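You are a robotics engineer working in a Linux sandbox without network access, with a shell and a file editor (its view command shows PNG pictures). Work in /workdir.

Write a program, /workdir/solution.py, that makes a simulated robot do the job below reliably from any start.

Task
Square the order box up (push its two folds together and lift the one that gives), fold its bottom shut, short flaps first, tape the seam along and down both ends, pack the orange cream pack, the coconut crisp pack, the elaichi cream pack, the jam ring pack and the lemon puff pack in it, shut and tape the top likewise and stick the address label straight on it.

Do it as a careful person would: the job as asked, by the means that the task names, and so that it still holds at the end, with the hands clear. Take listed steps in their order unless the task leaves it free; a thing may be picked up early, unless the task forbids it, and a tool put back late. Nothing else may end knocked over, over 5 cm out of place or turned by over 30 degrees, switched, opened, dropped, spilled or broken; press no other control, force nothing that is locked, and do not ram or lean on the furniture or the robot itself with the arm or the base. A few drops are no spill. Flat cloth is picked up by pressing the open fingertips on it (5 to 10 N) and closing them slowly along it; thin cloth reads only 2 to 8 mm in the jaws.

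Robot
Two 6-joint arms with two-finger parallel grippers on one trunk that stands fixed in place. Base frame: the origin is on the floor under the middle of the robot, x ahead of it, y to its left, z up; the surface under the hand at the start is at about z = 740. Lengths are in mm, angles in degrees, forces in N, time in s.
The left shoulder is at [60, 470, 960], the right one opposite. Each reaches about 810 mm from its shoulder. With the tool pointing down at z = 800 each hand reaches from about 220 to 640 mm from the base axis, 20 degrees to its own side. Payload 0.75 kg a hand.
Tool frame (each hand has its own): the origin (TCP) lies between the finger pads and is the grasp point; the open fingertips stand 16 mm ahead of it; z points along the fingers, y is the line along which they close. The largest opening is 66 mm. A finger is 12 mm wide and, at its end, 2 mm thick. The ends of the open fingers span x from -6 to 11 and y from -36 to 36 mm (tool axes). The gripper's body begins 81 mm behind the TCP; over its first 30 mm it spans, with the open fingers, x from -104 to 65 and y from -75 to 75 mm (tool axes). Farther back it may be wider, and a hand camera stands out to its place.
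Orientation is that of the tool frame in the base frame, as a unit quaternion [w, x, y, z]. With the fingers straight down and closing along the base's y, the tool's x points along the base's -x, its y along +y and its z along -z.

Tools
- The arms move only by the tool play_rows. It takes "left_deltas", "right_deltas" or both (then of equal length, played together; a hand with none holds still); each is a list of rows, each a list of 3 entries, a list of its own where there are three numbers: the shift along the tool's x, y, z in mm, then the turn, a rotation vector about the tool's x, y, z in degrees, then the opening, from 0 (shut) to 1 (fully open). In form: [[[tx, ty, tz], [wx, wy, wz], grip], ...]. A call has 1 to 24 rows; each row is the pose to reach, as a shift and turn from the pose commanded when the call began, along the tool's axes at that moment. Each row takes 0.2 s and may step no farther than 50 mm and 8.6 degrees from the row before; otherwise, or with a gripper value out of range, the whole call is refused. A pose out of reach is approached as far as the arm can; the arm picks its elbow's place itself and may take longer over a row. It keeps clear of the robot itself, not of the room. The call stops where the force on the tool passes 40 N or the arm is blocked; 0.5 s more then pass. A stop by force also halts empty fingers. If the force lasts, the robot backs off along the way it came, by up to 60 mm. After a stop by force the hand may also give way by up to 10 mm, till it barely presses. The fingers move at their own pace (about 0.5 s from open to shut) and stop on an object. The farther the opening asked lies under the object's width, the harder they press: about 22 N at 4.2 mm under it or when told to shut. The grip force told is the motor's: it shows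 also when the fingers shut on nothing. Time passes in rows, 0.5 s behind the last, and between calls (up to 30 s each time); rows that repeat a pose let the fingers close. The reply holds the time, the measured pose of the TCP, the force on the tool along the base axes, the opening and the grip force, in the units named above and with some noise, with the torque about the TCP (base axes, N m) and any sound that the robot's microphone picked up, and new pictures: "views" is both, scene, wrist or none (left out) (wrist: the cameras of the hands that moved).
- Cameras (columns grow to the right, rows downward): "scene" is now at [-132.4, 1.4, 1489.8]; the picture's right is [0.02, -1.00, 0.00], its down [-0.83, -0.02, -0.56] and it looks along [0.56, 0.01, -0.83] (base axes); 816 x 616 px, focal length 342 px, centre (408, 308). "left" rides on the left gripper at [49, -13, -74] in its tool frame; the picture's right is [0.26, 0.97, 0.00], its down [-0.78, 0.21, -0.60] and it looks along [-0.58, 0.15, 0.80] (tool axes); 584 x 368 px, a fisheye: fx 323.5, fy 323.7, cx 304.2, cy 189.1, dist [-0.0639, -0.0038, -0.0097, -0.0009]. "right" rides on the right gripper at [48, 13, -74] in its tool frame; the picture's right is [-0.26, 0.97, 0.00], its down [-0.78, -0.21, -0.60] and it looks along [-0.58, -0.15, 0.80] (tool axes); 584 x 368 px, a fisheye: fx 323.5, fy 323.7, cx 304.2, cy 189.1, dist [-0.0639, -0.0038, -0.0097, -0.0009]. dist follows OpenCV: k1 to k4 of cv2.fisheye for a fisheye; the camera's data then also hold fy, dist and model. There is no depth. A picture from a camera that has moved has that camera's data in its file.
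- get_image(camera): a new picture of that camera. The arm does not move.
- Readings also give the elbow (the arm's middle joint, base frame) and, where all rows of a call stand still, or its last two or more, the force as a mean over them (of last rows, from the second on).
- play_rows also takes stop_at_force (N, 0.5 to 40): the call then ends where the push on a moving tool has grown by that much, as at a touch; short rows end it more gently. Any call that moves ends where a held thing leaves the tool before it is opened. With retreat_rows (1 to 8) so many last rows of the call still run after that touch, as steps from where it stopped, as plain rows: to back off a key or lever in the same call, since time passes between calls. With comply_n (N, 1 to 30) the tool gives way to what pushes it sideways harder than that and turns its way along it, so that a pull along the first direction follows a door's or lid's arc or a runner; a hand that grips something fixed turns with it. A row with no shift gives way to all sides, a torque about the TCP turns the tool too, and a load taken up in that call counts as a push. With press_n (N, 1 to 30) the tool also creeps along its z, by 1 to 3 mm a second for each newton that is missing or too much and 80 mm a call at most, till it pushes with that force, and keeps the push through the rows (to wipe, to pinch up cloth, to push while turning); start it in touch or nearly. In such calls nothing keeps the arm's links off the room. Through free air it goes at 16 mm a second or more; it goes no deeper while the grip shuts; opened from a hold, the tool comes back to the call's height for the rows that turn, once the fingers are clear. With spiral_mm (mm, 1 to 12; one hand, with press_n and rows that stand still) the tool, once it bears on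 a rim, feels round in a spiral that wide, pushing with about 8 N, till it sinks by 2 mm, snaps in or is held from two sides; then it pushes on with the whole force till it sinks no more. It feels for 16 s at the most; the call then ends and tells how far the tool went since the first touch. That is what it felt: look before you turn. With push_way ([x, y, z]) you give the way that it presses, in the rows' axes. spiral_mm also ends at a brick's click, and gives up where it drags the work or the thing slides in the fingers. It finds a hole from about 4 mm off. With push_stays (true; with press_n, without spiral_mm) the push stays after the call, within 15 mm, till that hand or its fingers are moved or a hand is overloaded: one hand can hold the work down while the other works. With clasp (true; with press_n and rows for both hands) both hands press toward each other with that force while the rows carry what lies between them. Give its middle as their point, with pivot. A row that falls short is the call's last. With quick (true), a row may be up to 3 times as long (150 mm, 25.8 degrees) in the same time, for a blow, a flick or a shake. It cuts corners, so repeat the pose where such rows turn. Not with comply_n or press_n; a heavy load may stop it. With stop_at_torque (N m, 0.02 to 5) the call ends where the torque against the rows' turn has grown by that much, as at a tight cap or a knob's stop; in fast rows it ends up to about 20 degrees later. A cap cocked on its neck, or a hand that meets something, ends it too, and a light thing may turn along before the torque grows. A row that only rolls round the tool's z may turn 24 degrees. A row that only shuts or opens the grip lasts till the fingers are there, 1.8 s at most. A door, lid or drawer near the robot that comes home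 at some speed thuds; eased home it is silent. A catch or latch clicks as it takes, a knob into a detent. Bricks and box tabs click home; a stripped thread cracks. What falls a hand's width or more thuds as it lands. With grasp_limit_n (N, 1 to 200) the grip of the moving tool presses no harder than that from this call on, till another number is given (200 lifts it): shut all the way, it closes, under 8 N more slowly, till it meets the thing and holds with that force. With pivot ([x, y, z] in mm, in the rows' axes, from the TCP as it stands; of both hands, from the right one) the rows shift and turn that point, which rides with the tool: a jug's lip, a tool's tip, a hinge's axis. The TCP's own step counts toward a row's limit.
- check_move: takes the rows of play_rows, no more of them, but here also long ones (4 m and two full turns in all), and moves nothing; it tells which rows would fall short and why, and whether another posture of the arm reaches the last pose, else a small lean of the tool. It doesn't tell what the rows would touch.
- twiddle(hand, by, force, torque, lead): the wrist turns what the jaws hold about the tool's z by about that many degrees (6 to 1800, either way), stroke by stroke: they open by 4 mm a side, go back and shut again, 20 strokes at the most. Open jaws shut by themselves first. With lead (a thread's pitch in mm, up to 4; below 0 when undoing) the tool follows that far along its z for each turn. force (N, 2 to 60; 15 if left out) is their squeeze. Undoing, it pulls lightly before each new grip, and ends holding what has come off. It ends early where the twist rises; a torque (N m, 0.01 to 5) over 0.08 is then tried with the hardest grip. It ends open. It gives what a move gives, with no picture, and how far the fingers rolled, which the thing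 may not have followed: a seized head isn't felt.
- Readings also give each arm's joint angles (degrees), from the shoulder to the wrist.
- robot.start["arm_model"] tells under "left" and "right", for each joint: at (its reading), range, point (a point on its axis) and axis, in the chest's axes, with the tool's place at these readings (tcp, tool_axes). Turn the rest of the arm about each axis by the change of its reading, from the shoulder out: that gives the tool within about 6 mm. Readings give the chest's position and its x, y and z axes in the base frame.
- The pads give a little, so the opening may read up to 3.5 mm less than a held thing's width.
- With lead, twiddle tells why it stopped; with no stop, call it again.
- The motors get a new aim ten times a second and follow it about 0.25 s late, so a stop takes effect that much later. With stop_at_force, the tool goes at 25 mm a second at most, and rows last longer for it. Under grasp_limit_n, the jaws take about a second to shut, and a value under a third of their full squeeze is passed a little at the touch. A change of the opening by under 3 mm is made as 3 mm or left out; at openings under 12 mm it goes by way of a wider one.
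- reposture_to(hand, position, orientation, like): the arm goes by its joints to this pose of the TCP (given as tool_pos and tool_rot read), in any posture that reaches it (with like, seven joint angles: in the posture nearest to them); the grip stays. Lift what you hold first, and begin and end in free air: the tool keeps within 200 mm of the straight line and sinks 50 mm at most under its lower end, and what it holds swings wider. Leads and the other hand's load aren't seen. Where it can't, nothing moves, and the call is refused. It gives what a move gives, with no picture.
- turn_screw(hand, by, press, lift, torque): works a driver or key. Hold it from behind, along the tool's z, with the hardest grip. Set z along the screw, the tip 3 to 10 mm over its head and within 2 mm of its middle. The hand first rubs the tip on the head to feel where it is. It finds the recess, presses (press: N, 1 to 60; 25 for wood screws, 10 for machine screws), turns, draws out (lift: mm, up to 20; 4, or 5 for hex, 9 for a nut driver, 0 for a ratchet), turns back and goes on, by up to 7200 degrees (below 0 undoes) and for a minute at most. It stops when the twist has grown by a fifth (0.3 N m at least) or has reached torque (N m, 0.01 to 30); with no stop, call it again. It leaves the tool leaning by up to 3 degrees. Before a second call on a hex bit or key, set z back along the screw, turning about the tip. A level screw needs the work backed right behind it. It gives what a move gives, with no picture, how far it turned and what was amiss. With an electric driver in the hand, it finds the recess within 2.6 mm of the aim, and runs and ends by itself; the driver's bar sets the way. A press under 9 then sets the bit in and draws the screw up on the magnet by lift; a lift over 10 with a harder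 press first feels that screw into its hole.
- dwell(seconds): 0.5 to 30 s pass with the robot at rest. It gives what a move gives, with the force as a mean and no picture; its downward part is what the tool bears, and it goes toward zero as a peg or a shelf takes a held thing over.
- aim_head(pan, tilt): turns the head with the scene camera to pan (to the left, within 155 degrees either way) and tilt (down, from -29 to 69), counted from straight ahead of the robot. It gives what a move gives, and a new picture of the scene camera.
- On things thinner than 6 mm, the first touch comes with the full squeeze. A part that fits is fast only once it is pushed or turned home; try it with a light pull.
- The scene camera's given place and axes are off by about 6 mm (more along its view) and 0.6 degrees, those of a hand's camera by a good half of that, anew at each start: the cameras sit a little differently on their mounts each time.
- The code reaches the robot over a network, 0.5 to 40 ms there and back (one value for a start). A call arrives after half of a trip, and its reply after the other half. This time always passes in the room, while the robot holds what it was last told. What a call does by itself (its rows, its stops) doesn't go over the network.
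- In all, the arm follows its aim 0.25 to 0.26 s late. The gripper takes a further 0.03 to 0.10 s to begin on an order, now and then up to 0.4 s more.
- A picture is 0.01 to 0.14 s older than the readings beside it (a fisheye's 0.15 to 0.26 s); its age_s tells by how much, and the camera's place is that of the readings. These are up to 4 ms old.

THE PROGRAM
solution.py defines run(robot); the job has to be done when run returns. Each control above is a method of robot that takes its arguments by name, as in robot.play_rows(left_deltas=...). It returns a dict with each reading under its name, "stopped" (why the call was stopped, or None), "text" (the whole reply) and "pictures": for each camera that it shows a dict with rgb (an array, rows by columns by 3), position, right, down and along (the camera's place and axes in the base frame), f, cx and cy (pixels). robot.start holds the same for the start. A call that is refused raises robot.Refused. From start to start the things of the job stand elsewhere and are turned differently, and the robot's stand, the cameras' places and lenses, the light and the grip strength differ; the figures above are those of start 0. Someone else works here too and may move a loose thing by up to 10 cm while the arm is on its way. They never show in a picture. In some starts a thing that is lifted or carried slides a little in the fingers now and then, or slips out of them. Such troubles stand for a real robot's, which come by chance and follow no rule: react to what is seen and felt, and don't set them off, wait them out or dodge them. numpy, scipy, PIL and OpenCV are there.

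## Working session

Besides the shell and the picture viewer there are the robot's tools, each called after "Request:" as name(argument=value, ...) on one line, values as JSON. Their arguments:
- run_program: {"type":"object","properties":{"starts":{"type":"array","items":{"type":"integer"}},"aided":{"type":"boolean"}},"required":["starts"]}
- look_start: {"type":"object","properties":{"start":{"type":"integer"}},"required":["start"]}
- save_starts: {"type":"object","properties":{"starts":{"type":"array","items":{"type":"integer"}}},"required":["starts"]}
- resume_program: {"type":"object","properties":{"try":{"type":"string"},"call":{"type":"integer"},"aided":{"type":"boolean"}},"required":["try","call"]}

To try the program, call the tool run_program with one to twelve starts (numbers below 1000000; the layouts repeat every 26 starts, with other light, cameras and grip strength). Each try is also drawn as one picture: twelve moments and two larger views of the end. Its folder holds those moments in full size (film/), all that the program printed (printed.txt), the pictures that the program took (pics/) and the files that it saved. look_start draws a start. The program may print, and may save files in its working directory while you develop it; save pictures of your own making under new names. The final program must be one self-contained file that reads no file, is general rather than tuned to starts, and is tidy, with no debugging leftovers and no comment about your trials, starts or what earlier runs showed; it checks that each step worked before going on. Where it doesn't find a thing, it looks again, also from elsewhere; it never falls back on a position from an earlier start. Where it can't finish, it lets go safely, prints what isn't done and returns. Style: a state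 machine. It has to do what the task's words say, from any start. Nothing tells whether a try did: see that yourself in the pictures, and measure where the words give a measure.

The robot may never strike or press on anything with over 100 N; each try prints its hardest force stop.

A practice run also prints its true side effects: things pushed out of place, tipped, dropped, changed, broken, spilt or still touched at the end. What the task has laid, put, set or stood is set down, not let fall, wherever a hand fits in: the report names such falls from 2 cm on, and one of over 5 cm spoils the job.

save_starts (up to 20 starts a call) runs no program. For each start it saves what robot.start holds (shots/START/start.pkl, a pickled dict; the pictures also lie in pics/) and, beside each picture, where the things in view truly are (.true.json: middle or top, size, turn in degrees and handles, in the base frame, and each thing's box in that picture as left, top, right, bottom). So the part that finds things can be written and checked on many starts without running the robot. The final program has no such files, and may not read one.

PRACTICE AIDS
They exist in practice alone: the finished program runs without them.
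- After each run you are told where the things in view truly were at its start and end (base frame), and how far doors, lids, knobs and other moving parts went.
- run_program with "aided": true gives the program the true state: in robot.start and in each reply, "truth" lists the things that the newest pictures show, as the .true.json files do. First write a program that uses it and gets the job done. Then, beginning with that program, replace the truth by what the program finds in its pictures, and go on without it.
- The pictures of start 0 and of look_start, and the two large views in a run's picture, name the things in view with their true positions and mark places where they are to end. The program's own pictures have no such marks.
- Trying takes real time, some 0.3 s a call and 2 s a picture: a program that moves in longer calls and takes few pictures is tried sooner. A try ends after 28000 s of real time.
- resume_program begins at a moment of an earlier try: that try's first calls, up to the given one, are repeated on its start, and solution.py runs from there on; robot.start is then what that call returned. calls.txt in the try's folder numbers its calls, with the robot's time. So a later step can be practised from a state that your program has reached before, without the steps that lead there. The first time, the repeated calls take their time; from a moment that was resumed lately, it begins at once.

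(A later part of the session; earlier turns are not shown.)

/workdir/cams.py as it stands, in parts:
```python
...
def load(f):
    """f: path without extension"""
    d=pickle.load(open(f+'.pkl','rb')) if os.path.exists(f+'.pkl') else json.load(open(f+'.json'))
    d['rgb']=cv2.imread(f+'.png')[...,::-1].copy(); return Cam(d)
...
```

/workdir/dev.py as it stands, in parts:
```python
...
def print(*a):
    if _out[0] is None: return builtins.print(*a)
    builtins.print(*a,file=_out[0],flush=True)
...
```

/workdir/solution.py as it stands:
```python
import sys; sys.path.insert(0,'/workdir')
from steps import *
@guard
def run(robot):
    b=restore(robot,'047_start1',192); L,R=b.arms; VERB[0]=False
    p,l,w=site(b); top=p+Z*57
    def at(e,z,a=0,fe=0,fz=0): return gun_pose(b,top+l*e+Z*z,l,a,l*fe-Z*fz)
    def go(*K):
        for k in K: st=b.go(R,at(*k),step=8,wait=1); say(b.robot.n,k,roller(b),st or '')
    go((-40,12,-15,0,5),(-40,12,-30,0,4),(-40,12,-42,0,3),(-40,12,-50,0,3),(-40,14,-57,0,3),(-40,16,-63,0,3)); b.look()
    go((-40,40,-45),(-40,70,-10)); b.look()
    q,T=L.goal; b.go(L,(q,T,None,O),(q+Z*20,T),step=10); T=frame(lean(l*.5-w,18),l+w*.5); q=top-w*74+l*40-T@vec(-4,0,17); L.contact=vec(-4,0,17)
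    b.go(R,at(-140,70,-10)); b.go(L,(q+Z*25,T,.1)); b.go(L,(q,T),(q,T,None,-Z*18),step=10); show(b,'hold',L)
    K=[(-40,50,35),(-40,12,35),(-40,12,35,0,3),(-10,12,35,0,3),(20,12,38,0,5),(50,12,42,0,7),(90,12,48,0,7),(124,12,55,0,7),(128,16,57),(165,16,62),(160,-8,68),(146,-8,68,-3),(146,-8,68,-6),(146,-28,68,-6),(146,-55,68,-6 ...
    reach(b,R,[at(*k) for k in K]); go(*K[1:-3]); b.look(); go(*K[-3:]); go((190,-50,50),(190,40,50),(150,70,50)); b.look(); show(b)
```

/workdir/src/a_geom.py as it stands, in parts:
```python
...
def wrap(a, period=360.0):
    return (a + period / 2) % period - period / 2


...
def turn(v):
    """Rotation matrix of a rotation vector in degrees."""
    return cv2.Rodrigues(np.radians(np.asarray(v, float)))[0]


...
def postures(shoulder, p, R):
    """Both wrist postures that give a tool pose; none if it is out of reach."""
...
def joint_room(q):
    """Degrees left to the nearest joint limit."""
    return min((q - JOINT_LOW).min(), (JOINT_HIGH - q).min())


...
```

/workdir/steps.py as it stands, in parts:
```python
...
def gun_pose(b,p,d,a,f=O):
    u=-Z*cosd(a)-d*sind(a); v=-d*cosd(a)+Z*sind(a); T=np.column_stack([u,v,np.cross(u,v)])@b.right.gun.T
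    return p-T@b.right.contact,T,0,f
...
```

```bash
cd /workdir; cat steps.py; cat dry.py; cat last.sh build.sh
```

```text
from tap import *
O=np.zeros(3)
def both(b,*W,**k): return b.move({b.left:[w[0] for w in W],b.right:[w[1] for w in W]},**k)
def keys(K,n=6):
    for k0,k1 in zip(K,K[1:]): yield k1,np.linspace(k0,k1,n)[1:]
def site(b):
    p,B,_=true_box(b); l=unit(B[:,0]*vec(1,1,0)); l=l if l@vec(-1,1,0)>0 else -l
    return p,l,np.cross(Z,l)
def blocks(b,top=1030,gun=True):
    T=b.robot.truth; p,l,w=site(b); B=b.blocks; B.update(box=Block((p[0],p[1],(740+top)/2),(268,188,top-740),np.column_stack([l,w,Z])),leaflet=Block((800,150,860),(180,480,240)))
    for n,size in(('order tray',(335,170,100)),('address label',(118,160,10)),('red tape gun',(310,125,60))):
        t=T.get(n)
        if t and (gun or 'gun' not in n): B[n]=Block(t.get('centre') or t['middle'],size,turn(Z*t['yaw']))
def reach(b,arm,route): travel(b,arm,posture_for(arm,route)); say(arm.name,I(arm.q))
def lean(way,a): return -Z*cosd(a)-unit(way)*sind(a)
def yaw_by_flaps(b,c1,psi1):
    c,l,_=site(b); psi=heading(l)
    def at(c,psi,up,g):
        l=turn(Z*psi)[:,0]; return [(c+s*l*132+Z*(122+up),frame(-Z,l),g,O) for s in(1,-1)]
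    blocks(b)
    for i,a in enumerate(b.arms): reach(b,a,[w[i] for w in(at(c,psi,50,.6),at(c,psi,0,0),at(c1,psi1,0,0))])
    both(b,at(c,psi,50,.6),wait=2); both(b,at(c,psi,0,.6),step=15); both(b,at(c,psi,0,0),wait=4); show(b,'pinch',*b.arms)
    both(b,at(c,psi,12,0),*[at(c+(c1-c)*k,psi+(psi1-psi)*k,12,0) for k in np.linspace(0,1,8)[1:]],step=15,spin=4); show(b,'turned',*b.arms)
    both(b,at(c1,psi1,0,0),step=6); both(b,at(c1,psi1,0,.6),wait=3); show(b,'down')
def short_flaps(b,deep=142):
    p,l,w=site(b)
    def flap(a,t,out=0,r=55,f=0):
        res=[]
        for s,arm in zip((1,-1),b.arms):
            n=s*l*cosd(a)+Z*sind(a); T=frame(lean(s*l,t+(15*(a<60) if s>0 else 0)) if s>0 else lean(-l*min(1,a/90+.3)+w*max(0,1-a/90),t+10*max(0,1-a/90)),w*s); arm.contact=vec(8 if a<80 else 2,0,17)
            res.append((p+s*l*130+Z*49+r*(Z*cosd(a)-s*l*sind(a))+n*(4+out)-T@arm.contact,T,.5,-n*f))
        return res
    K=[(0,15,15,66,0),(0,15,0,66,0),(45,15,0,62,4),(90,15,0,58,5),(115,15,0,58,5),(deep,15,0,58,5)]
    blocks(b)
    for i,a in enumerate(b.arms): reach(b,a,[flap(*k)[i] for k in [(0,15,25,90)]+K])
    for k,ks in keys([(0,15,25,90,0)]+K): both(b,*[flap(*k) for k in ks],step=10); show(b,k,*b.arms)
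    b.call('dwell',seconds=20); show(b,'held')
    both(b,flap(115,15,0,58,2),flap(90,15),flap(70,15),flap(45,15,0,80),step=15); 
    both(b,flap(15,20,0,115)); show(b,'free')
def long_flaps(b):
    p,l,w=site(b); L,R=b.arms
    def flap(a,out=0,f=0,gap=12,roll=0):
        res=[]
        for s,arm in((-1,L),(1,R)):
            n=s*w*cosd(a)+Z*sind(a)
            if s<0: T=turn(l*roll)@turn(Z*-25)@frame(lean(l,35-a/4.5),w); arm.contact=vec(8-12*np.clip(a/60,0,1),-22,17)
            else: T=frame(lean(w-l*.6,45),l); arm.contact=min((vec(-4,0,17),vec(8,0,17)),key=lambda c:n@T@c)
            res.append((p+l*(45-s*gap)+s*w*90+Z*53+69*(Z*cosd(a)-s*w*sind(a))+n*(4+out)-T@arm.contact,T,.66 if s<0 else 0,-n*f))
        return res
    K=[(0,0,0,12,0),(20,0,5,12,5),(45,0,6,20,20),(70,0,6,28,20),(85,0,7,30,12),(90,0,7,30,0)]
    blocks(b)
    for i,a in enumerate(b.arms): t=flap(0,17)[i]; reach(b,a,[(t[0]+Z*40,t[1]),t]+[flap(*k)[i] for k in K])
    both(b,[(*a.goal,t[2]) for a,t in zip(b.arms,flap(0))],wait=2); both(b,flap(0,17))
    for k,ks in keys(K):
        st=both(b,*[flap(*k) for k in ks],step=10); show(b,k,*b.arms)
        if st: return
    b.look(); b.call('dwell',seconds=10); show(b,'held')
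    q,T=L.goal; L.contact=TIP*Z; b.go(L,(q,T,None,-Z*15)); show(b,'press',L)
    q,T=R.goal; b.go(R,(q,T,None,O),(q+Z*30-l*10+w*10,T),(q+Z*70-l*40+w*40,T)); show(b,'alone',L)
    blocks(b,945); travel(b,R,REST['right']); b.look(); show(b,'end',L)

def guard(f):
    def run(robot):
        try: f(robot)
        except Exception as e:
            if robot.__class__.__name__=='Fake': raise
            import traceback; say('FAILED',repr(e),[t.lineno for t in traceback.extract_tb(e.__traceback__)])
    return run
def gun_in_hand(b,keep=True):
    g=b.robot.now.get('red tape gun'); R=b.right
    if not g: say('   gun not seen'); return
    p,T=R.pose; c=T.T@(np.array(g['centre'])-p); d=T.T@(np.array(g['centre'])-g['handles'][0])
    a=np.degrees(np.arctan2(d[2],-d[0])); u=vec(-cosd(a),0,sind(a)); G=np.column_stack([u,Y,np.cross(u,Y)])
    say('   gun pivot %.1f twist %.1f'%(a,(d[1]-17.3)/1.63),'centre',I(G.T@c))
    if keep:
        R.gun=G; R.contact=c+G@vec(141.5,-50.5,0); R.load=(4.5,c+G@vec(25,0,0))
        R.carried=c+np.vstack([lattice((-153,-100,-40),(-30,-5),(-20,20)),lattice((-20,34,90),(-48,8,62),(-29,29)),lattice((125,153),(-62,-22),(-29,29))])@G.T
def gun_pose(b,p,d,a,f=O):
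    u=-Z*cosd(a)-d*sind(a); v=-d*cosd(a)+Z*sind(a); T=np.column_stack([u,v,np.cross(u,v)])@b.right.gun.T
    return p-T@b.right.contact,T,0,f
def take_gun(b,g):
    R=b.right; u,v,w=turn(Z*g['yaw']).T
    p=np.array(g['centre'])-u*55.3-v*17.3-Z*10; T=frame(-Z*cosd(30)+u*sind(30),v); R.contact=TIP*Z; b.gun_home=(p,T)
    b.go(R,(*R.goal,.7)); reach(b,R,[(p+Z*80,T),(p,T)]); b.go(R,(p,T),step=15); b.go(R,(p,T,0),wait=4); b.blocks.pop('red tape gun',0)
    R.load=(4.5,T.T@u*80); b.go(R,(p+Z*40,T),step=8); b.look(R); show(b,'lifted',R)
    u=vec(-cosd(30),0,sind(30)); R.gun=np.column_stack([u,Y,np.cross(u,Y)]); R.contact=R.gun@vec(197,-33,10); gun_in_hand(b)
def roller(b):
    g=b.robot.now.get('red tape gun')
    if not g: return 'gun?'
    p,l,w=site(b); c=np.array(g['centre']); d=unit(c-g['handles'][0]); n=unit(np.cross(d,-l)); m=np.cross(n,d)
    u=d*cosd(10.5)-m*sind(10.5); v=np.cross(n,u); r=c+141.5*u-50.5*v-p-Z*57
    R=b.right; q,T=R.pose; k=q+T@R.contact-p-Z*57
    return f'roller{I([r@l,r@w,r[2]])} a{np.degrees(np.arctan2(-u@l,-u[2])):.0f} kin{I([k@l,k@w,k[2]])} push{I([R.felt@l,R.felt@w,R.felt[2]])} F{I([R.force@l,R.force@w,R.force[2]])} o{R.opening:.0f} {extra(b.robot.reply)}'
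def put_gun(b):
    R=b.right; p,T=b.gun_home; T=T@turn(Y*-3)
    reach(b,R,[(p+Z*150,T),(p,T)]); b.go(R,(p+Z*20,T),step=15); b.go(R,(p+Z*2,T),step=5); R.load=(0,O); R.carried=np.zeros((0,3)); R.contact=TIP*Z
    b.go(R,(p,T,.7),wait=3); b.go(R,(p+Z*90,T)); b.blocks['red tape gun']=Block(p+Z*10+unit(T[:,2]*vec(1,1,0))*55,(310,125,60),turn(Z*heading(T[:,2])))
def peek(b,arm,target,way,dist=200):
    opts=[]
    for up in(Z,-Z,X,-X,Y,-Y):
        if abs(up@unit(way))>.9: continue
        opts+=[q for q in postures(arm.shoulder,*lookpose(arm,target,way,dist,up)) if joint_room(q)>6 and clearance(b,arm,q)>25]
    if not opts: say('no view'); return
    travel(b,arm,min(opts,key=lambda q:np.abs(q-arm.q).sum())); return b.look(arm)
"""dry run of solution.py on a purely kinematic stand-in: python dry.py run call"""
import sys,os,runpy,copy; sys.path.insert(0,'/workdir')
from tap import *
import tap
from scipy.spatial import cKDTree
def _box(x,y,z,n=5): return np.array([(a,b,c) for a in np.linspace(*x,n) for b in np.linspace(*y,n+3) for c in np.linspace(*z,3)])
def hand_points(o):
    P=[_box((-22,22),(-76,76),(-97,-71)),_box((40,62),(-24,24),(-90,-70)),_box((-42,20),(-35,35),(-200,-97)),_box((-42,20),(-35,35),(-170,-120))]
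    P.append(np.array([(x,y,z) for x,z in((-100,-92),(-117,-117),(-80,-135),(-70,-105),(-50,-120)) for y in(-23,0,23)]))
    for z in np.linspace(17,-70,12):
        x0,x1=np.interp(-z,(-17,48),(-4,-27)),np.interp(-z,(-17,25,48),(8,16,27)); y1=o/2+min(25,2+(17-z)*.47)
        P.append(np.array([(x,s*y,z) for x in np.linspace(x0,x1,3) for s in(1,-1) for y in(o/2+(17-z)*.12,y1)]))
    return np.vstack(P)
def line():
    import traceback; return [t.lineno for t in traceback.extract_stack() if 'solution' in t.filename or 'steps' in t.filename]
class Fake:
    def check(s):
        P={}
        for n,a in s.arms.items():
            p,R,J,_=chain(a.shoulder,s.q[n]+a.offset); P[n]=p+hand_points(s.r[n+'_opening'])@R.T
            arm=np.linspace(J[2],J[3],12); P[n]=np.vstack([P[n]]+[arm+d*30 for d in(X,-X,Y,-Y,Z,-Z)])
        A=np.vstack(list(P.values()))
        for k,v in(('hands',cKDTree(P['left']).query(P['right'])[0].min()),('table',A[:,2].min()-740),('stand',np.maximum(A[:,0]-170,A[:,2]-833).min()),('pitch',min(abs(q[4]) for q in s.q.values())),('room',min(joint_room(q) for q in s.q.values()))):
            if v<s.low.get(k,(1e9,))[0]: s.low[k]=(round(float(v)),line())
    low={}
    class Refused(Exception): pass
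    def __init__(s,run,n):
        log=[e for e in readlog(run) if e['n']<=n]; s.r={}; T={}
        for e in log:
            s.r.update({k:v for k,v in e['r'].items() if k!='pictures'})
            T={t['name']:t for t in e['r'].get('truth') or []} or T
        s.r['truth']=list(T.values()); s.r['stopped']=None; s.start=dict(s.r); s.t=0
        b=pickle.load(open(f'/workdir/runs/{run}/snap/{n}.pkl','rb')); b=b if isinstance(b,Body) else b.body
        s.arms={a.name:a for a in b.arms}; s.aim={a.name:a.aim for a in b.arms}; s.q={a.name:a.motors for a in b.arms}; s.room=99
    def put(s,name,p,R,near):
        a=s.arms[name]; q=min(postures(a.shoulder,p,R),key=lambda q:np.abs(q-near).sum()); s.q[name]=q; s.room=min(s.room,joint_room(q))
        q=q+SAG+SAG_PER_NM*a.torque(q); p,R=chain(a.shoulder,q)[:2]
        s.r[name+'_joint angles']=np.insert(q*a.signs,2,0).tolist(); s.r[name+'_tool_pos']=p.tolist(); s.r[name+'_tool_rot']=to_quat(R)
    def play_rows(s,**k):
        Q={}
        for name in s.arms:
            rows=k.get(name+'_deltas')
            if not rows: continue
            p0,R0=s.aim[name]; last=(p0,R0); n=len(rows)
            for t,w,g in rows:
                p,R=p0+R0@t,R0@turn(w); d=turn_of(last[1].T@R)
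                if np.linalg.norm(p-last[0])>50 or np.linalg.norm(d)>8.6: raise s.Refused(f'step {np.linalg.norm(p-last[0]):.0f} mm {np.linalg.norm(d):.1f} deg')
                last=(p,R); s.put(name,p,R,s.q[name]); Q.setdefault(name,[]).append((s.q[name],66*g))
            s.aim[name]=last; s.r[name+'_opening']=66*g
        for i in range(n):
            for name in Q: s.q[name],s.r[name+'_opening']=Q[name][i]
            s.check()
        s.t+=n*.2+.5; return dict(s.r)
    def reposture_to(s,hand,position,orientation,like):
        s.aim[hand]=(np.array(position),from_quat(orientation)); s.put(hand,*s.aim[hand],np.array(like)[[0,1,3,4,5,6]]*s.arms[hand].signs); s.t+=3; s.check(); return dict(s.r)
    def dwell(s,seconds): s.t+=seconds; return dict(s.r)
    def aim_head(s,**k): return dict(s.r)
    def get_image(s,camera):
        return dict(s.r,pictures={camera:dict(rgb=np.zeros((368,584,3),np.uint8),position=[0,0,1500],right=[0,-1,0],down=[-1,0,0],along=[0,0,-1],f=330,cx=292,cy=184)})
f=Fake(sys.argv[1],int(sys.argv[2])); os.makedirs('/workdir/tmp/dry',exist_ok=True); os.chdir('/workdir/tmp/dry')
try: runpy.run_path('/workdir/solution.py')['run'](f); print(f'dry ok, {f.t:.0f} s, ',f.low)
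except Exception as e:
    import traceback; print('DRY FAILED',repr(e),[t.lineno for t in traceback.extract_tb(e.__traceback__) if 'solution' in t.filename or 'steps' in t.filename])
#!/bin/bash
# prints printed.txt of the newest run and montages its pictures: last.sh [cols scale glob]
D=$(ls -d /workdir/runs/* | tail -1); ln -sfn $D /workdir/last; echo $D; cut -c1-${W:-260} $D/printed.txt $D/out.txt | tail -${N:-80}
#!/bin/bash
cat /workdir/src/[a-z]_*.py > /workdir/lib.py
```

View /workdir/start0/pics/000_scene.png

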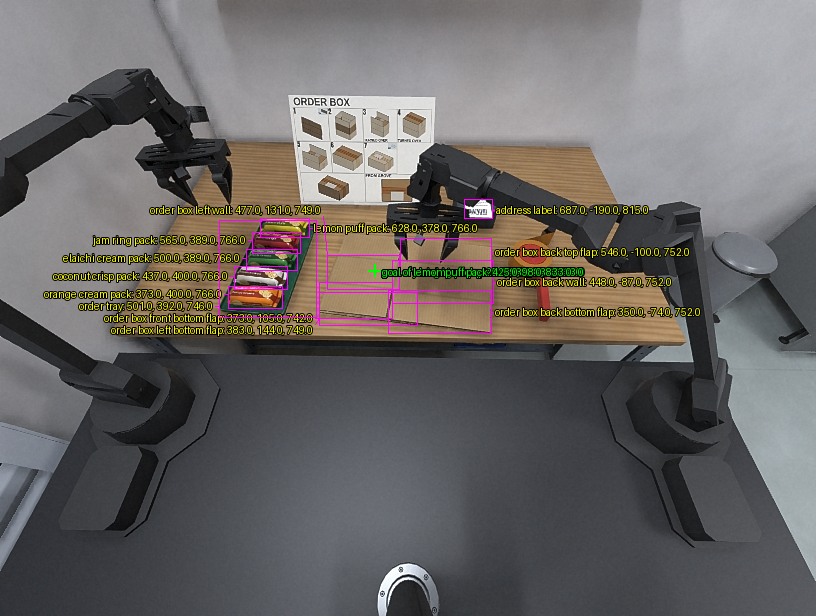

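```bash
cd /workdir; for r in 024 028 030 036 038 040; do echo "#### $r"; cat runs/${r}_start1/solution.py; done; ls shots | head -40
```

```text
#### 024
import sys; sys.path.insert(0,'/workdir')
from tap import *
def run(robot):
    b=restore(robot,'020_start1',63); L,R=b.arms; O=np.zeros(3); VERB[0]=False
    def both(*W,**k): b.move({L:[w[0] for w in W],R:[w[1] for w in W]},**k)
    def show(t=''):
        n=b.robot.now; say(b.robot.n,t,armstr(L),armstr(R),[n[k]['now'] for k in('left wall','right wall') if k in n][:1],n.get('order box',{}).get('centre'),n.get('order box',{}).get('tilt'))
    c,yaw=vec(414,95,740),2; ex,ey,_=turn(Z*yaw).T
    RL=lambda a: frame(-Z*cosd(a)-ey*sind(a),-ex); RR=lambda a: frame(-Z*cosd(a)+ey*sind(a),ex)
    def at(th,f,s=0,aL=0,aR=0,dz=0,out=0):
        p=c+ey*(130-s); d=-ey*(260+180*cosd(th))+Z*176*(sind(th)-sind(2)); u=unit(d); k=8+4*sind(th)+out
        return tip(p+ey*k+Z*3,RL(aL),.8,ey*(u@ey)*f),tip(p+d-ey*k+Z*(3+dz),RR(aR),.8,-u*f)
    def sweep(a0,a1,**k):
        n=int(max(abs(a1[0]-a0[0])/3,abs(a1[2]-a0[2])/10))+2; both(*[at(*v) for v in np.linspace(a0,a1,n)[1:]],**k); show(a1[:2])
    both(at(2,0,out=10),step=10); both(at(2,0),at(2,5),step=5); both(at(2,15),at(5,15),wait=2); show()
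    K=[(5,15,0,0,0,0),(10,12,0,0,0,0),(20,7,0,0,0,0),(40,4,0,10,0,-3),(55,4,0,15,0,-6),(55,4,140,15,0,-6),(70,4,140,30,0,-8),(80,4,140,40,-5,-8),(90,4,140,46,-10,-8)]
    for k0,k1 in zip(K,K[1:]): sweep(k0,k1)
    b.look(); show()
    k=K[-1]
    for k1 in((80,2,140,46,-5,-8),(70,1,140,46,0,-8),(60,0,140,46,0,-8),(50,0,140,46,0,-8),(90,4,140,46,-10,-8),(97,4,140,46,-15,-8),(104,4,140,46,-20,-8),(90,2,140,46,-10,-8),(80,1,140,46,-5,-8),(70,0,140,46,0,-8),(55,0,140,46,0,-8)):
        sweep(k,k1); k=k1
    b.call('dwell',seconds=10); show()
#### 028
import sys; sys.path.insert(0,'/workdir')
from tap import *
def run(robot):
    b=restore(robot,'024_start1',76); L,R=b.arms; O=np.zeros(3); VERB[0]=False
    def ang():
        n=b.robot.now; return [n[k]['now'] for k in('left wall','right wall') if k in n][0]
    def show(t=''):
        n=b.robot.now; say(b.robot.n,t,armstr(R),ang(),n.get('order box',{}).get('centre'),n.get('order box',{}).get('tilt'))
    yaw=2; ex,ey,_=turn(Z*yaw).T
    RR=lambda a: frame(-Z*cosd(a)+ey*sind(a),ex)
    def at(th,f,out=0):
        w=-ey*cosd(th)+Z*sind(th); n=-ey*sind(th)-Z*cosd(th)
        a=np.interp(th,(70,90,105,135),(0,-10,-10,5)); Rr=RR(a)
        p=B+170*w+n*(4+out+10*np.tan(np.radians(max(0,101-a-th))))
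        return (p-Rr@vec(8,0,17),Rr,.8,-w*f-n*min(f,1.5))
    def sweep(a0,a1,**k):
        n=int(abs(a1[0]-a0[0])/3)+2; b.go(R,*[at(*v) for v in np.linspace(a0,a1,n)[1:]],**k); show(a1[:2])
    c=vec(*b.robot.now['order box']['centre']); c[2]=744; B=c-ey*130
    b.go(R,at(92,8)); show()
    p,Rl=L.goal; b.go(L,(p+ey*20+Z*20,Rl,None,O),(p+ey*120+Z*150,Rl)); b.swing(L,REST['left']); show()
    th=92
    for top in(125,135,145):
        if top>125:
            c=vec(*b.robot.now['order box']['centre']); c[2]=744; B=c-ey*130
            if th<70: break
            b.go(R,at(th,0,15),at(th,0,0),at(th,6),step=8); show()
        sweep((th,8),(105,6)); sweep((105,6),(115,4)); sweep((115,4),(top,2)); b.call('dwell',seconds=12); show('held')
        sweep((top,2),(105,2)); sweep((105,2),(90,2)); sweep((90,0,0),(75,0,5)); b.go(R,at(75,0,30),wait=5); show('free')
        b.call('dwell',seconds=5); b.look(); show('10s'); th=ang()
#### 030
import sys; sys.path.insert(0,'/workdir')
from tap import *
def run(robot):
    b=restore(robot,'028_start1',79); L,R=b.arms; O=np.zeros(3); VERB[0]=False
    def ang():
        n=b.robot.now; return [n[k]['now'] for k in('left wall','right wall') if k in n][0]
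    def show(t=''):
        n=b.robot.now; say(b.robot.n,t,armstr(L),ang(),n.get('order box',{}).get('centre'),n.get('order box',{}).get('tilt'))
    yaw=2; ex,ey,_=turn(Z*yaw).T; RL=frame(-Z*cosd(22)-ey*sind(22),-ex)
    def at(th,f,up=0):
        w=-ey*cosd(th)+Z*sind(th)
        return (A-ey*50+180*w+Z*(4+up)-RL@vec(-4,0,17),RL,.8,-Z*f+ey*min(f,1.5)*(th<100))
    def sweep(a0,a1,**k):
        n=int(abs(a1[0]-a0[0])/3)+2; b.go(L,*[at(*v) for v in np.linspace(a0,a1,n)[1:]],**k); show(a1[:2])
    th=91
    for top in(125,135,145):
        c=vec(*b.robot.now['order box']['centre']); c[2]=744; A=c+ey*130
        if top==125: b.swing(L,best(L,*at(th,0,50)[:2]))
        if th<70: break
        b.go(L,at(th,0,15),at(th,0,0),at(th,6),step=8); show()
        if top==125:
            p,Rr=R.goal; b.go(R,(p-ey*20,Rr,None,O),(p-ey*100+Z*100,Rr)); b.swing(R,REST['right']); show()
        sweep((th,6),(105,6)); sweep((105,6),(115,5)); sweep((115,5),(top,4)); b.call('dwell',seconds=12); show('held')
        sweep((top,4),(105,5)); sweep((105,5),(90,5)); b.go(L,at(90,0,0),at(90,0,20),step=5,wait=5); show('free')
        b.call('dwell',seconds=5); b.look(); show('10s'); th=ang()
#### 036
import sys; sys.path.insert(0,'/workdir')
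from tap import *
def run(robot):
    b=restore(robot,'030_start1',104); L,R=b.arms; O=np.zeros(3); VERB[0]=False
    def both(*W,**k): return b.move({L:[w[0] for w in W],R:[w[1] for w in W]},**k)
    p0,B0=vec(421,-41,834),np.column_stack([turn(Z*2)[:,1],Z,turn(Z*2)[:,0]])
    def hands(p,B,tl,tr,f,out=0):
        res=[]
        for s,t in((1,tl),(-1,tr)):
            n=s*B[:,0]; T=frame(-n*cosd(t)-B[:,1]*sind(t),-B[:,2])
            res.append((p+B[:,1]*15+n*(133+out)-T@vec(2+6*s*np.clip(t/10,-1,1),0,17),T,.8,-n*f))
        return res
    def state(k):
        x,y,z,tip,yaw,tl,tr,f=k; return hands(vec(x,y,z),turn(Z*yaw)@turn(B0[:,0]*tip)@B0,tl,tr,f)
    b.swing(L,REST['left'])
    W=hands(p0,B0,10,10,0,30)
    for a,w in zip(b.arms,W): b.swing(a,min(postures(a.shoulder,w[0]+Z*100,w[1]),key=lambda q:q[4])); say(I(a.q))
    both(W); both(hands(p0,B0,10,10,0,3),hands(p0,B0,10,10,8),step=10,wait=2); show(b,'clasp',L,R)
    K=[(*p0,0,0,10,10,8),(405,-40,860,0,0,10,10,8),(395,-55,930,30,0,5,5,8),(395,-55,930,60,0,0,0,8),(390,-55,900,90,0,0,0,8),(385,-55,900,90,20,12,-15,8),(385,-55,900,90,40,25,-30,8),(385,-55,900,90,62,38,-46,8),(385,-55,885,90,62,38,-46,8)]
    for k0,k1 in zip(K,K[1:]):
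        both(*[state(k) for k in np.linspace(k0,k1,7)[1:]]); show(b,I(k1[3:5]),L,R); say(I(L.q),I(R.q))
    B=turn(Z*62)@turn(B0[:,0]*90)@B0; p=vec(385,-55,885)
    both(hands(p,B,38,-46,0),hands(p,B,38,-46,0,20),step=10); b.look(); show(b,'free')
    both([(w[0]-w[1][:,2]*70+Z*110,w[1]) for w in hands(p,B,38,-46,0,20)])
    for a in b.arms: b.swing(a,REST[a.name])
    b.look(); show(b,'end')
#### 038
import sys; sys.path.insert(0,'/workdir')
from tap import *
def run(robot):
    b=restore(robot,'036_start1',113); L,R=b.arms; O=np.zeros(3); VERB[0]=False
    def both(*W,**k): return b.move({L:[w[0] for w in W],R:[w[1] for w in W]},**k)
    G=[a.goal for a in b.arms]; l=unit((G[0][0]-G[1][0])*vec(1,1,0))
    both([(p-Z*13,T) for p,T in G],step=6); show(b,'down',L,R)
    both([(p-Z*13,T,None,O) for p,T in G],[(p-Z*13+l*s*20,T) for s,(p,T) in zip((1,-1),G)],step=8); show(b,'free',L,R)
    both([(p+Z*60+l*s*40,T) for s,(p,T) in zip((1,-1),G)])
    p,B,_=true_box(b); l=unit(B[:,0]*vec(1,1,0)); w=np.cross(Z,l); 
    if p[2]<860: p=vec(393,-55,885)
    def flap(a,lean,out=0,r=55,up=0):
        res=[]
        for s in(1,-1):
            n=s*l*cosd(a)+Z*sind(a); T=frame(-Z*cosd(lean)-s*l*sind(lean),w*s)
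            c=min((vec(-4,0,17),vec(8,0,17)),key=lambda c:n@T@c)
            res.append((p+s*l*130+Z*(49+up)+r*(Z*cosd(a)-s*l*sind(a))+n*(4+out)-T@c,T,.6,O))
        return res
    for a,t in zip(b.arms,flap(0,35,15,65)): b.swing(a,best(a,t[0]+unit(t[0]-p)*30,t[1]))
    both(flap(0,35,15,65)); b.look(); show(b,'ready'); say(I(L.q),I(R.q))
    K=[(0,35,0,65),(45,30,0,60),(90,25,0,55),(115,20,0,55),(135,15,0,55)]
    for k0,k1 in zip(K,K[1:]): both(*[flap(*k) for k in np.linspace(k0,k1,6)[1:]],step=10); show(b,k1,L,R); say(I(L.q),I(R.q))
    b.call('dwell',seconds=15); show(b,'held')
    both(flap(115,20),flap(90,20),flap(70,20),flap(60,20,20),step=10,wait=5); show(b,'free')
    both(flap(45,20,0,60,70))
    for a in b.arms: b.swing(a,REST[a.name])
    b.look(); show(b,'end')
#### 040
import sys; sys.path.insert(0,'/workdir')
from steps import *
def run(robot):
    b=restore(robot,'038_start1',116); L,R=b.arms; VERB[0]=False
    c1=vec(390,-80,884)
    yaw_by_flaps(b,c1,135)
    if robot.__class__.__name__=='Fake':
        import steps; steps.site=lambda b:(c1,turn(Z*135)[:,0],turn(Z*135)[:,1])
    short_flaps(b); long_flaps(b)
0
1
10
11
12
13
14
15
16
17
18
19
2
3
4
5
6
7
8
9
```

```bash
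cd /workdir; cat runs/050_start1/out.txt | cut -c1-330; cat runs/050_start1/calls.txt | tail -12 | cut -c1-400; cat runs/047_start1/out.txt | cut -c1-250
```

```text
193 (-40, 12, -15, 0, 5) roller(-37 2 11) a-16 kin(-40 0 10) push(0 1 -4) F(1 3 0) o22  
194 (-40, 12, -30, 0, 4) roller(-41 2 11) a-31 kin(-43 -1 10) push(1 2 -3) F(2 2 0) o22  
195 (-40, 12, -42, 0, 3) roller(-44 1 11) a-43 kin(-45 -1 10) push(1 2 -2) F(2 3 -1) o22  
196 (-40, 12, -50, 0, 3) roller(-50 4 20) a-51 kin(-50 -4 19) push(3 4 -4) F(0 2 4) o22  
197 (-40, 14, -57, 0, 3) roller(-57 7 29) a-59 kin(-58 -4 25) push(5 4 -5) F(-1 1 6) o22  
198 (-40, 16, -63, 0, 3) roller(-64 9 35) a-66 kin(-65 -4 29) push(6 3 -6) F(-3 3 5) o22  
201 (-40, 40, -45) roller(-41 7 40) a-46 kin(-45 1 34) push(0 0 2) F(1 0 -6) o22  
202 (-40, 70, -10) roller(-37 5 74) a-12 kin(-43 -2 71) push(1 3 0) F(0 -1 -6) o22  
208 hold L(413 21 953) lag(1 2 -4) push(0 0 -15) F(0 0 19) o7 box(399 -66 883) l144/0 w/-0 h/-90 e3 bbf=90 fbf=90 lbf=90 lw=92 rbf=90 rw=92
REFUSED reposture_to it found no way there; nothing moved
FAILED Trouble('reposture_to was refused: it found no way there; nothing moved') [64, 15, 14, 596, 46, 308, 281]
198 366.9 s play_rows
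199 367.9 s dwell
200 367.9 s get_image
201 371.1 s play_rows
202 375.5 s play_rows
203 376.5 s dwell
204 376.5 s get_image
205 378.5 s play_rows
206 379.8 s play_rows
207 381.6 s play_rows
208 383.9 s play_rows
209 386.1 s reposture_to
179 roller(-165 1 -59) a-1 kin(-164 1 -58) push(0 -1 1) F(-4 -5 -3) o22 
180 roller(-146 2 -60) a-1 kin(-146 2 -59) push(0 0 2) F(-3 -5 -3) o22 
181 roller(-146 4 -61) a-0 kin(-144 2 -59) push(2 -1 2) F(-5 -5 -3) o22 
182 roller(-144 1 -63) a1 kin(-135 0 -59) push(4 0 2) F(-5 -4 -4) o22 
183 roller(-145 -3 -35) a2 kin(-132 -2 -31) push(3 0 1) F(-3 -1 -6) o22 
184 roller(-146 -6 -9) a2 kin(-131 -3 -5) push(3 0 1) F(-3 0 -7) o22 
185 roller(-135 -10 9) a1 kin(-122 -5 13) push(2 0 -1) F(-1 -1 -5) o22 
186 roller(-131 -6 15) a1 kin(-118 -3 20) push(0 -1 -1) F(-1 -2 -3) o22 
187 roller(-111 -5 10) a1 kin(-99 -2 15) push(0 0 1) F(-3 -4 -1) o22 
188 roller(-102 -4 11) a2 kin(-90 -1 14) push(1 -1 -6) F(-3 -4 5) o22 {'heard': 'rip'}
189 roller(-72 3 10) a2 kin(-62 1 13) push(1 -3 -9) F(-3 -4 5) o22 {'heard': 'rip'}
190 roller(-43 5 10) a2 kin(-32 2 13) push(1 -4 -10) F(-3 -4 6) o22 {'heard': 'rip'}
192  box(400 -66 883) l144/-0 w/-0 h/-90 e4 bbf=90 fbf=90 ftf=2 lbf=90 lw=92 rw=92
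   T red tape gun {'centre': [470.0, -121.0, 1093.0], 'size': [307.0, 125.0, 58.0], 'yaw': -52.0, 'tilt': 89, 'foot_top_z': [938.0, 1249.0], 'handles': [[454.0, -108.0, 1186.0]]}
193 left up box(400 -66 883) l144/-0 w/-0 h/-90 e4 bbf=90 fbf=90 ftf=2 lbf=90 lw=92 rw=92
194 left up box(400 -66 883) l144/-0 w/-0 h/-90 e4 bbf=90 fbf=90 ftf=2 lbf=90 lw=92 rw=92
no posture [496.3  -6.2 993.4]
```

```bash
cd /workdir
cat > tmp/scan1.py <<'E'
import sys; sys.path.insert(0,'/workdir')
from steps import *
b=pickle.load(open('/workdir/runs/046_start1/snap/178.pkl','rb')); R=b.right
for a in b.arms: a.__dict__.setdefault('carried',np.zeros((0,3)))
print(R.contact,R.gun,R.shoulder)
def rate(route):
    out=[]
    for first in postures(R.shoulder,*route[0][:2]):
        q=first; room=99; Q=[]
        for p,T,*_ in route:
            f=postures(R.shoulder,p,T)
            if not f: room=-99; break
            new=min(f,key=lambda n:np.abs(wrap(n-q)).sum()); new=q+wrap(new-q); q=new; Q.append(q)
            room=min(room,joint_room(q),abs(q[4])-5,q[2]-22)
        out.append(room)
    return max(out,default=-99)
def route(c,psi,top,a0,a1):
    l=turn(Z*psi)[:,0]; t=vec(*c,top)
    K=[(-170,-55,a0),(-146,-55,a0),(-146,0,a0),(-130,12,max(a0,-25)),(0,12,5),(130,12,a1-25),(146,0,a1),(146,-55,a1),(170,-55,a1)]
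    return [gun_pose(b,t+l*e+Z*z,l,a) for k0,k1 in zip(K,K[1:]) for e,z,a in np.linspace(k0,k1,4)]
for a0,a1 in((-40,70),(-12,60)):
  for top in(941,853):
    print('alpha',a0,a1,'top',top)
    for c in((380,-120),(380,-60),(380,0),(420,-120),(420,-60),(420,0)):
        print(c,' '.join(f'{psi}:{rate(route(c,psi,top,a0,a1)):3.0f}' for psi in list(range(90,230,10))+[270,300,330,0,30,60]))
E
python tmp/scan1.py
```

```text
[-170.   -33.   103.1] [[-0.8  0.  -0.6]
 [ 0.   1.   0. ]
 [ 0.6  0.  -0.8]] [  59.9 -470.   960.1]
alpha -40 70 top 941
(380, -120) 90:-99 100:-99 110:-99 120:-99 130:-45 140:-45 150:-55 160:-99 170:-99 180:-99 190:-99 200:-99 210:-99 220:-99 270:-99 300:-99 330:-99 0:-99 30:-99 60:-99
(380, -60) 90:-99 100:-99 110:-99 120:-99 130:-99 140:-38 150:-99 160:-99 170:-99 180:-99 190:-99 200:-99 210:-99 220:-99 270:-99 300:-99 330:-99 0:-99 30:-99 60:-99
(380, 0) 90:-99 100:-99 110:-99 120:-99 130:-99 140:-99 150:-99 160:-99 170:-99 180:-99 190:-99 200:-99 210:-99 220:-99 270:-99 300:-99 330:-99 0:-99 30:-99 60:-99
(420, -120) 90:-99 100:-99 110:-99 120:-99 130:-41 140:-46 150:-99 160:-99 170:-99 180:-99 190:-99 200:-99 210:-99 220:-99 270:-99 300:-99 330:-99 0:-99 30:-99 60:-99
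(420, -60) 90:-99 100:-99 110:-99 120:-99 130:-99 140:-34 150:-99 160:-99 170:-99 180:-99 190:-99 200:-99 210:-99 220:-99 270:-99 300:-99 330:-99 0:-99 30:-99 60:-99
(420, 0) 90:-99 100:-99 110:-99 120:-99 130:-99 140:-99 150:-99 160:-99 170:-99 180:-99 190:-99 200:-99 210:-99 220:-99 270:-99 300:-99 330:-99 0:-99 30:-99 60:-99
alpha -40 70 top 853
(380, -120) 90:-99 100:-99 110:-99 120:-99 130:-61 140:-61 150:-67 160:-99 170:-99 180:-99 190:-99 200:-99 210:-99 220:-99 270:-99 300:-99 330:-99 0:-99 30:-99 60:-99
(380, -60) 90:-99 100:-99 110:-99 120:-99 130:-99 140:-56 150:-57 160:-99 170:-99 180:-99 190:-99 200:-99 210:-99 220:-99 270:-99 300:-99 330:-99 0:-99 30:-99 60:-99
(380, 0) 90:-99 100:-99 110:-99 120:-99 130:-99 140:-99 150:-48 160:-99 170:-99 180:-99 190:-99 200:-99 210:-99 220:-99 270:-99 300:-99 330:-99 0:-99 30:-99 60:-99
(420, -120) 90:-99 100:-99 110:-99 120:-99 130:-58 140:-57 150:-99 160:-99 170:-99 180:-99 190:-99 200:-99 210:-99 220:-99 270:-99 300:-99 330:-99 0:-99 30:-99 60:-99
(420, -60) 90:-99 100:-99 110:-99 120:-99 130:-99 140:-52 150:-99 160:-99 170:-99 180:-99 190:-99 200:-99 210:-99 220:-99 270:-99 300:-99 330:-99 0:-99 30:-99 60:-99
(420, 0) 90:-99 100:-99 110:-99 120:-99 130:-99 140:-99 150:-99 160:-99 170:-99 180:-99 190:-99 200:-99 210:-99 220:-99 270:-99 300:-99 330:-99 0:-99 30:-99 60:-99
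alpha -12 60 top 941
(380, -120) 90:-99 100:-99 110:-99 120:-99 130:-46 140:-49 150:-56 160:-63 170:-99 180:-99 190:-99 200:-99 210:-99 220:-99 270:-99 300:-99 330:-99 0:-99 30:-99 60:-99
(380, -60) 90:-99 100:-99 110:-99 120:-99 130:-99 140:-38 150:-49 160:-57 170:-99 180:-99 190:-99 200:-99 210:-99 220:-99 270:-99 300:-99 330:-99 0:-99 30:-99 60:-99
(380, 0) 90:-99 100:-99 110:-99 120:-99 130:-99 140:-99 150:-38 160:-99 170:-99 180:-99 190:-99 200:-99 210:-99 220:-99 270:-99 300:-99 330:-99 0:-99 30:-99 60:-99
(420, -120) 90:-99 100:-99 110:-99 120:-99 130:-41 140:-49 150:-57 160:-99 170:-99 180:-99 190:-99 200:-99 210:-99 220:-99 270:-99 300:-99 330:-99 0:-99 30:-99 60:-99
(420, -60) 90:-99 100:-99 110:-99 120:-99 130:-99 140:-38 150:-49 160:-99 170:-99 180:-99 190:-99 200:-99 210:-99 220:-99 270:-99 300:-99 330:-99 0:-99 30:-99 60:-99
(420, 0) 90:-99 100:-99 110:-99 120:-99 130:-99 140:-99 150:-38 160:-99 170:-99 180:-99 190:-99 200:-99 210:-99 220:-99 270:-99 300:-99 330:-99 0:-99 30:-99 60:-99
alpha -12 60 top 853
(380, -120) 90:-99 100:-99 110:-99 120:-99 130:-62 140:-61 150:-71 160:-80 170:-89 180:-99 190:-99 200:-99 210:-99 220:-99 270:-99 300:-99 330:-99 0:-99 30:-99 60:-99
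(380, -60) 90:-99 100:-99 110:-99 120:-99 130:-99 140:-56 150:-62 160:-73 170:-99 180:-99 190:-99 200:-99 210:-99 220:-99 270:-99 300:-99 330:-99 0:-99 30:-99 60:-99
(380, 0) 90:-99 100:-99 110:-99 120:-99 130:-99 140:-99 150:-50 160:-64 170:-99 180:-99 190:-99 200:-99 210:-99 220:-99 270:-99 300:-99 330:-99 0:-99 30:-99 60:-99
(420, -120) 90:-99 100:-99 110:-99 120:-99 130:-58 140:-61 150:-72 160:-82 170:-99 180:-99 190:-99 200:-99 210:-99 220:-99 270:-99 300:-99 330:-99 0:-99 30:-99 60:-99
(420, -60) 90:-99 100:-99 110:-99 120:-99 130:-99 140:-51 150:-63 160:-75 170:-99 180:-99 190:-99 200:-99 210:-99 220:-99 270:-99 300:-99 330:-99 0:-99 30:-99 60:-99
(420, 0) 90:-99 100:-99 110:-99 120:-99 130:-99 140:-99 150:-51 160:-99 170:-99 180:-99 190:-99 200:-99 210:-99 220:-99 270:-99 300:-99 330:-99 0:-99 30:-99 60:-99
```

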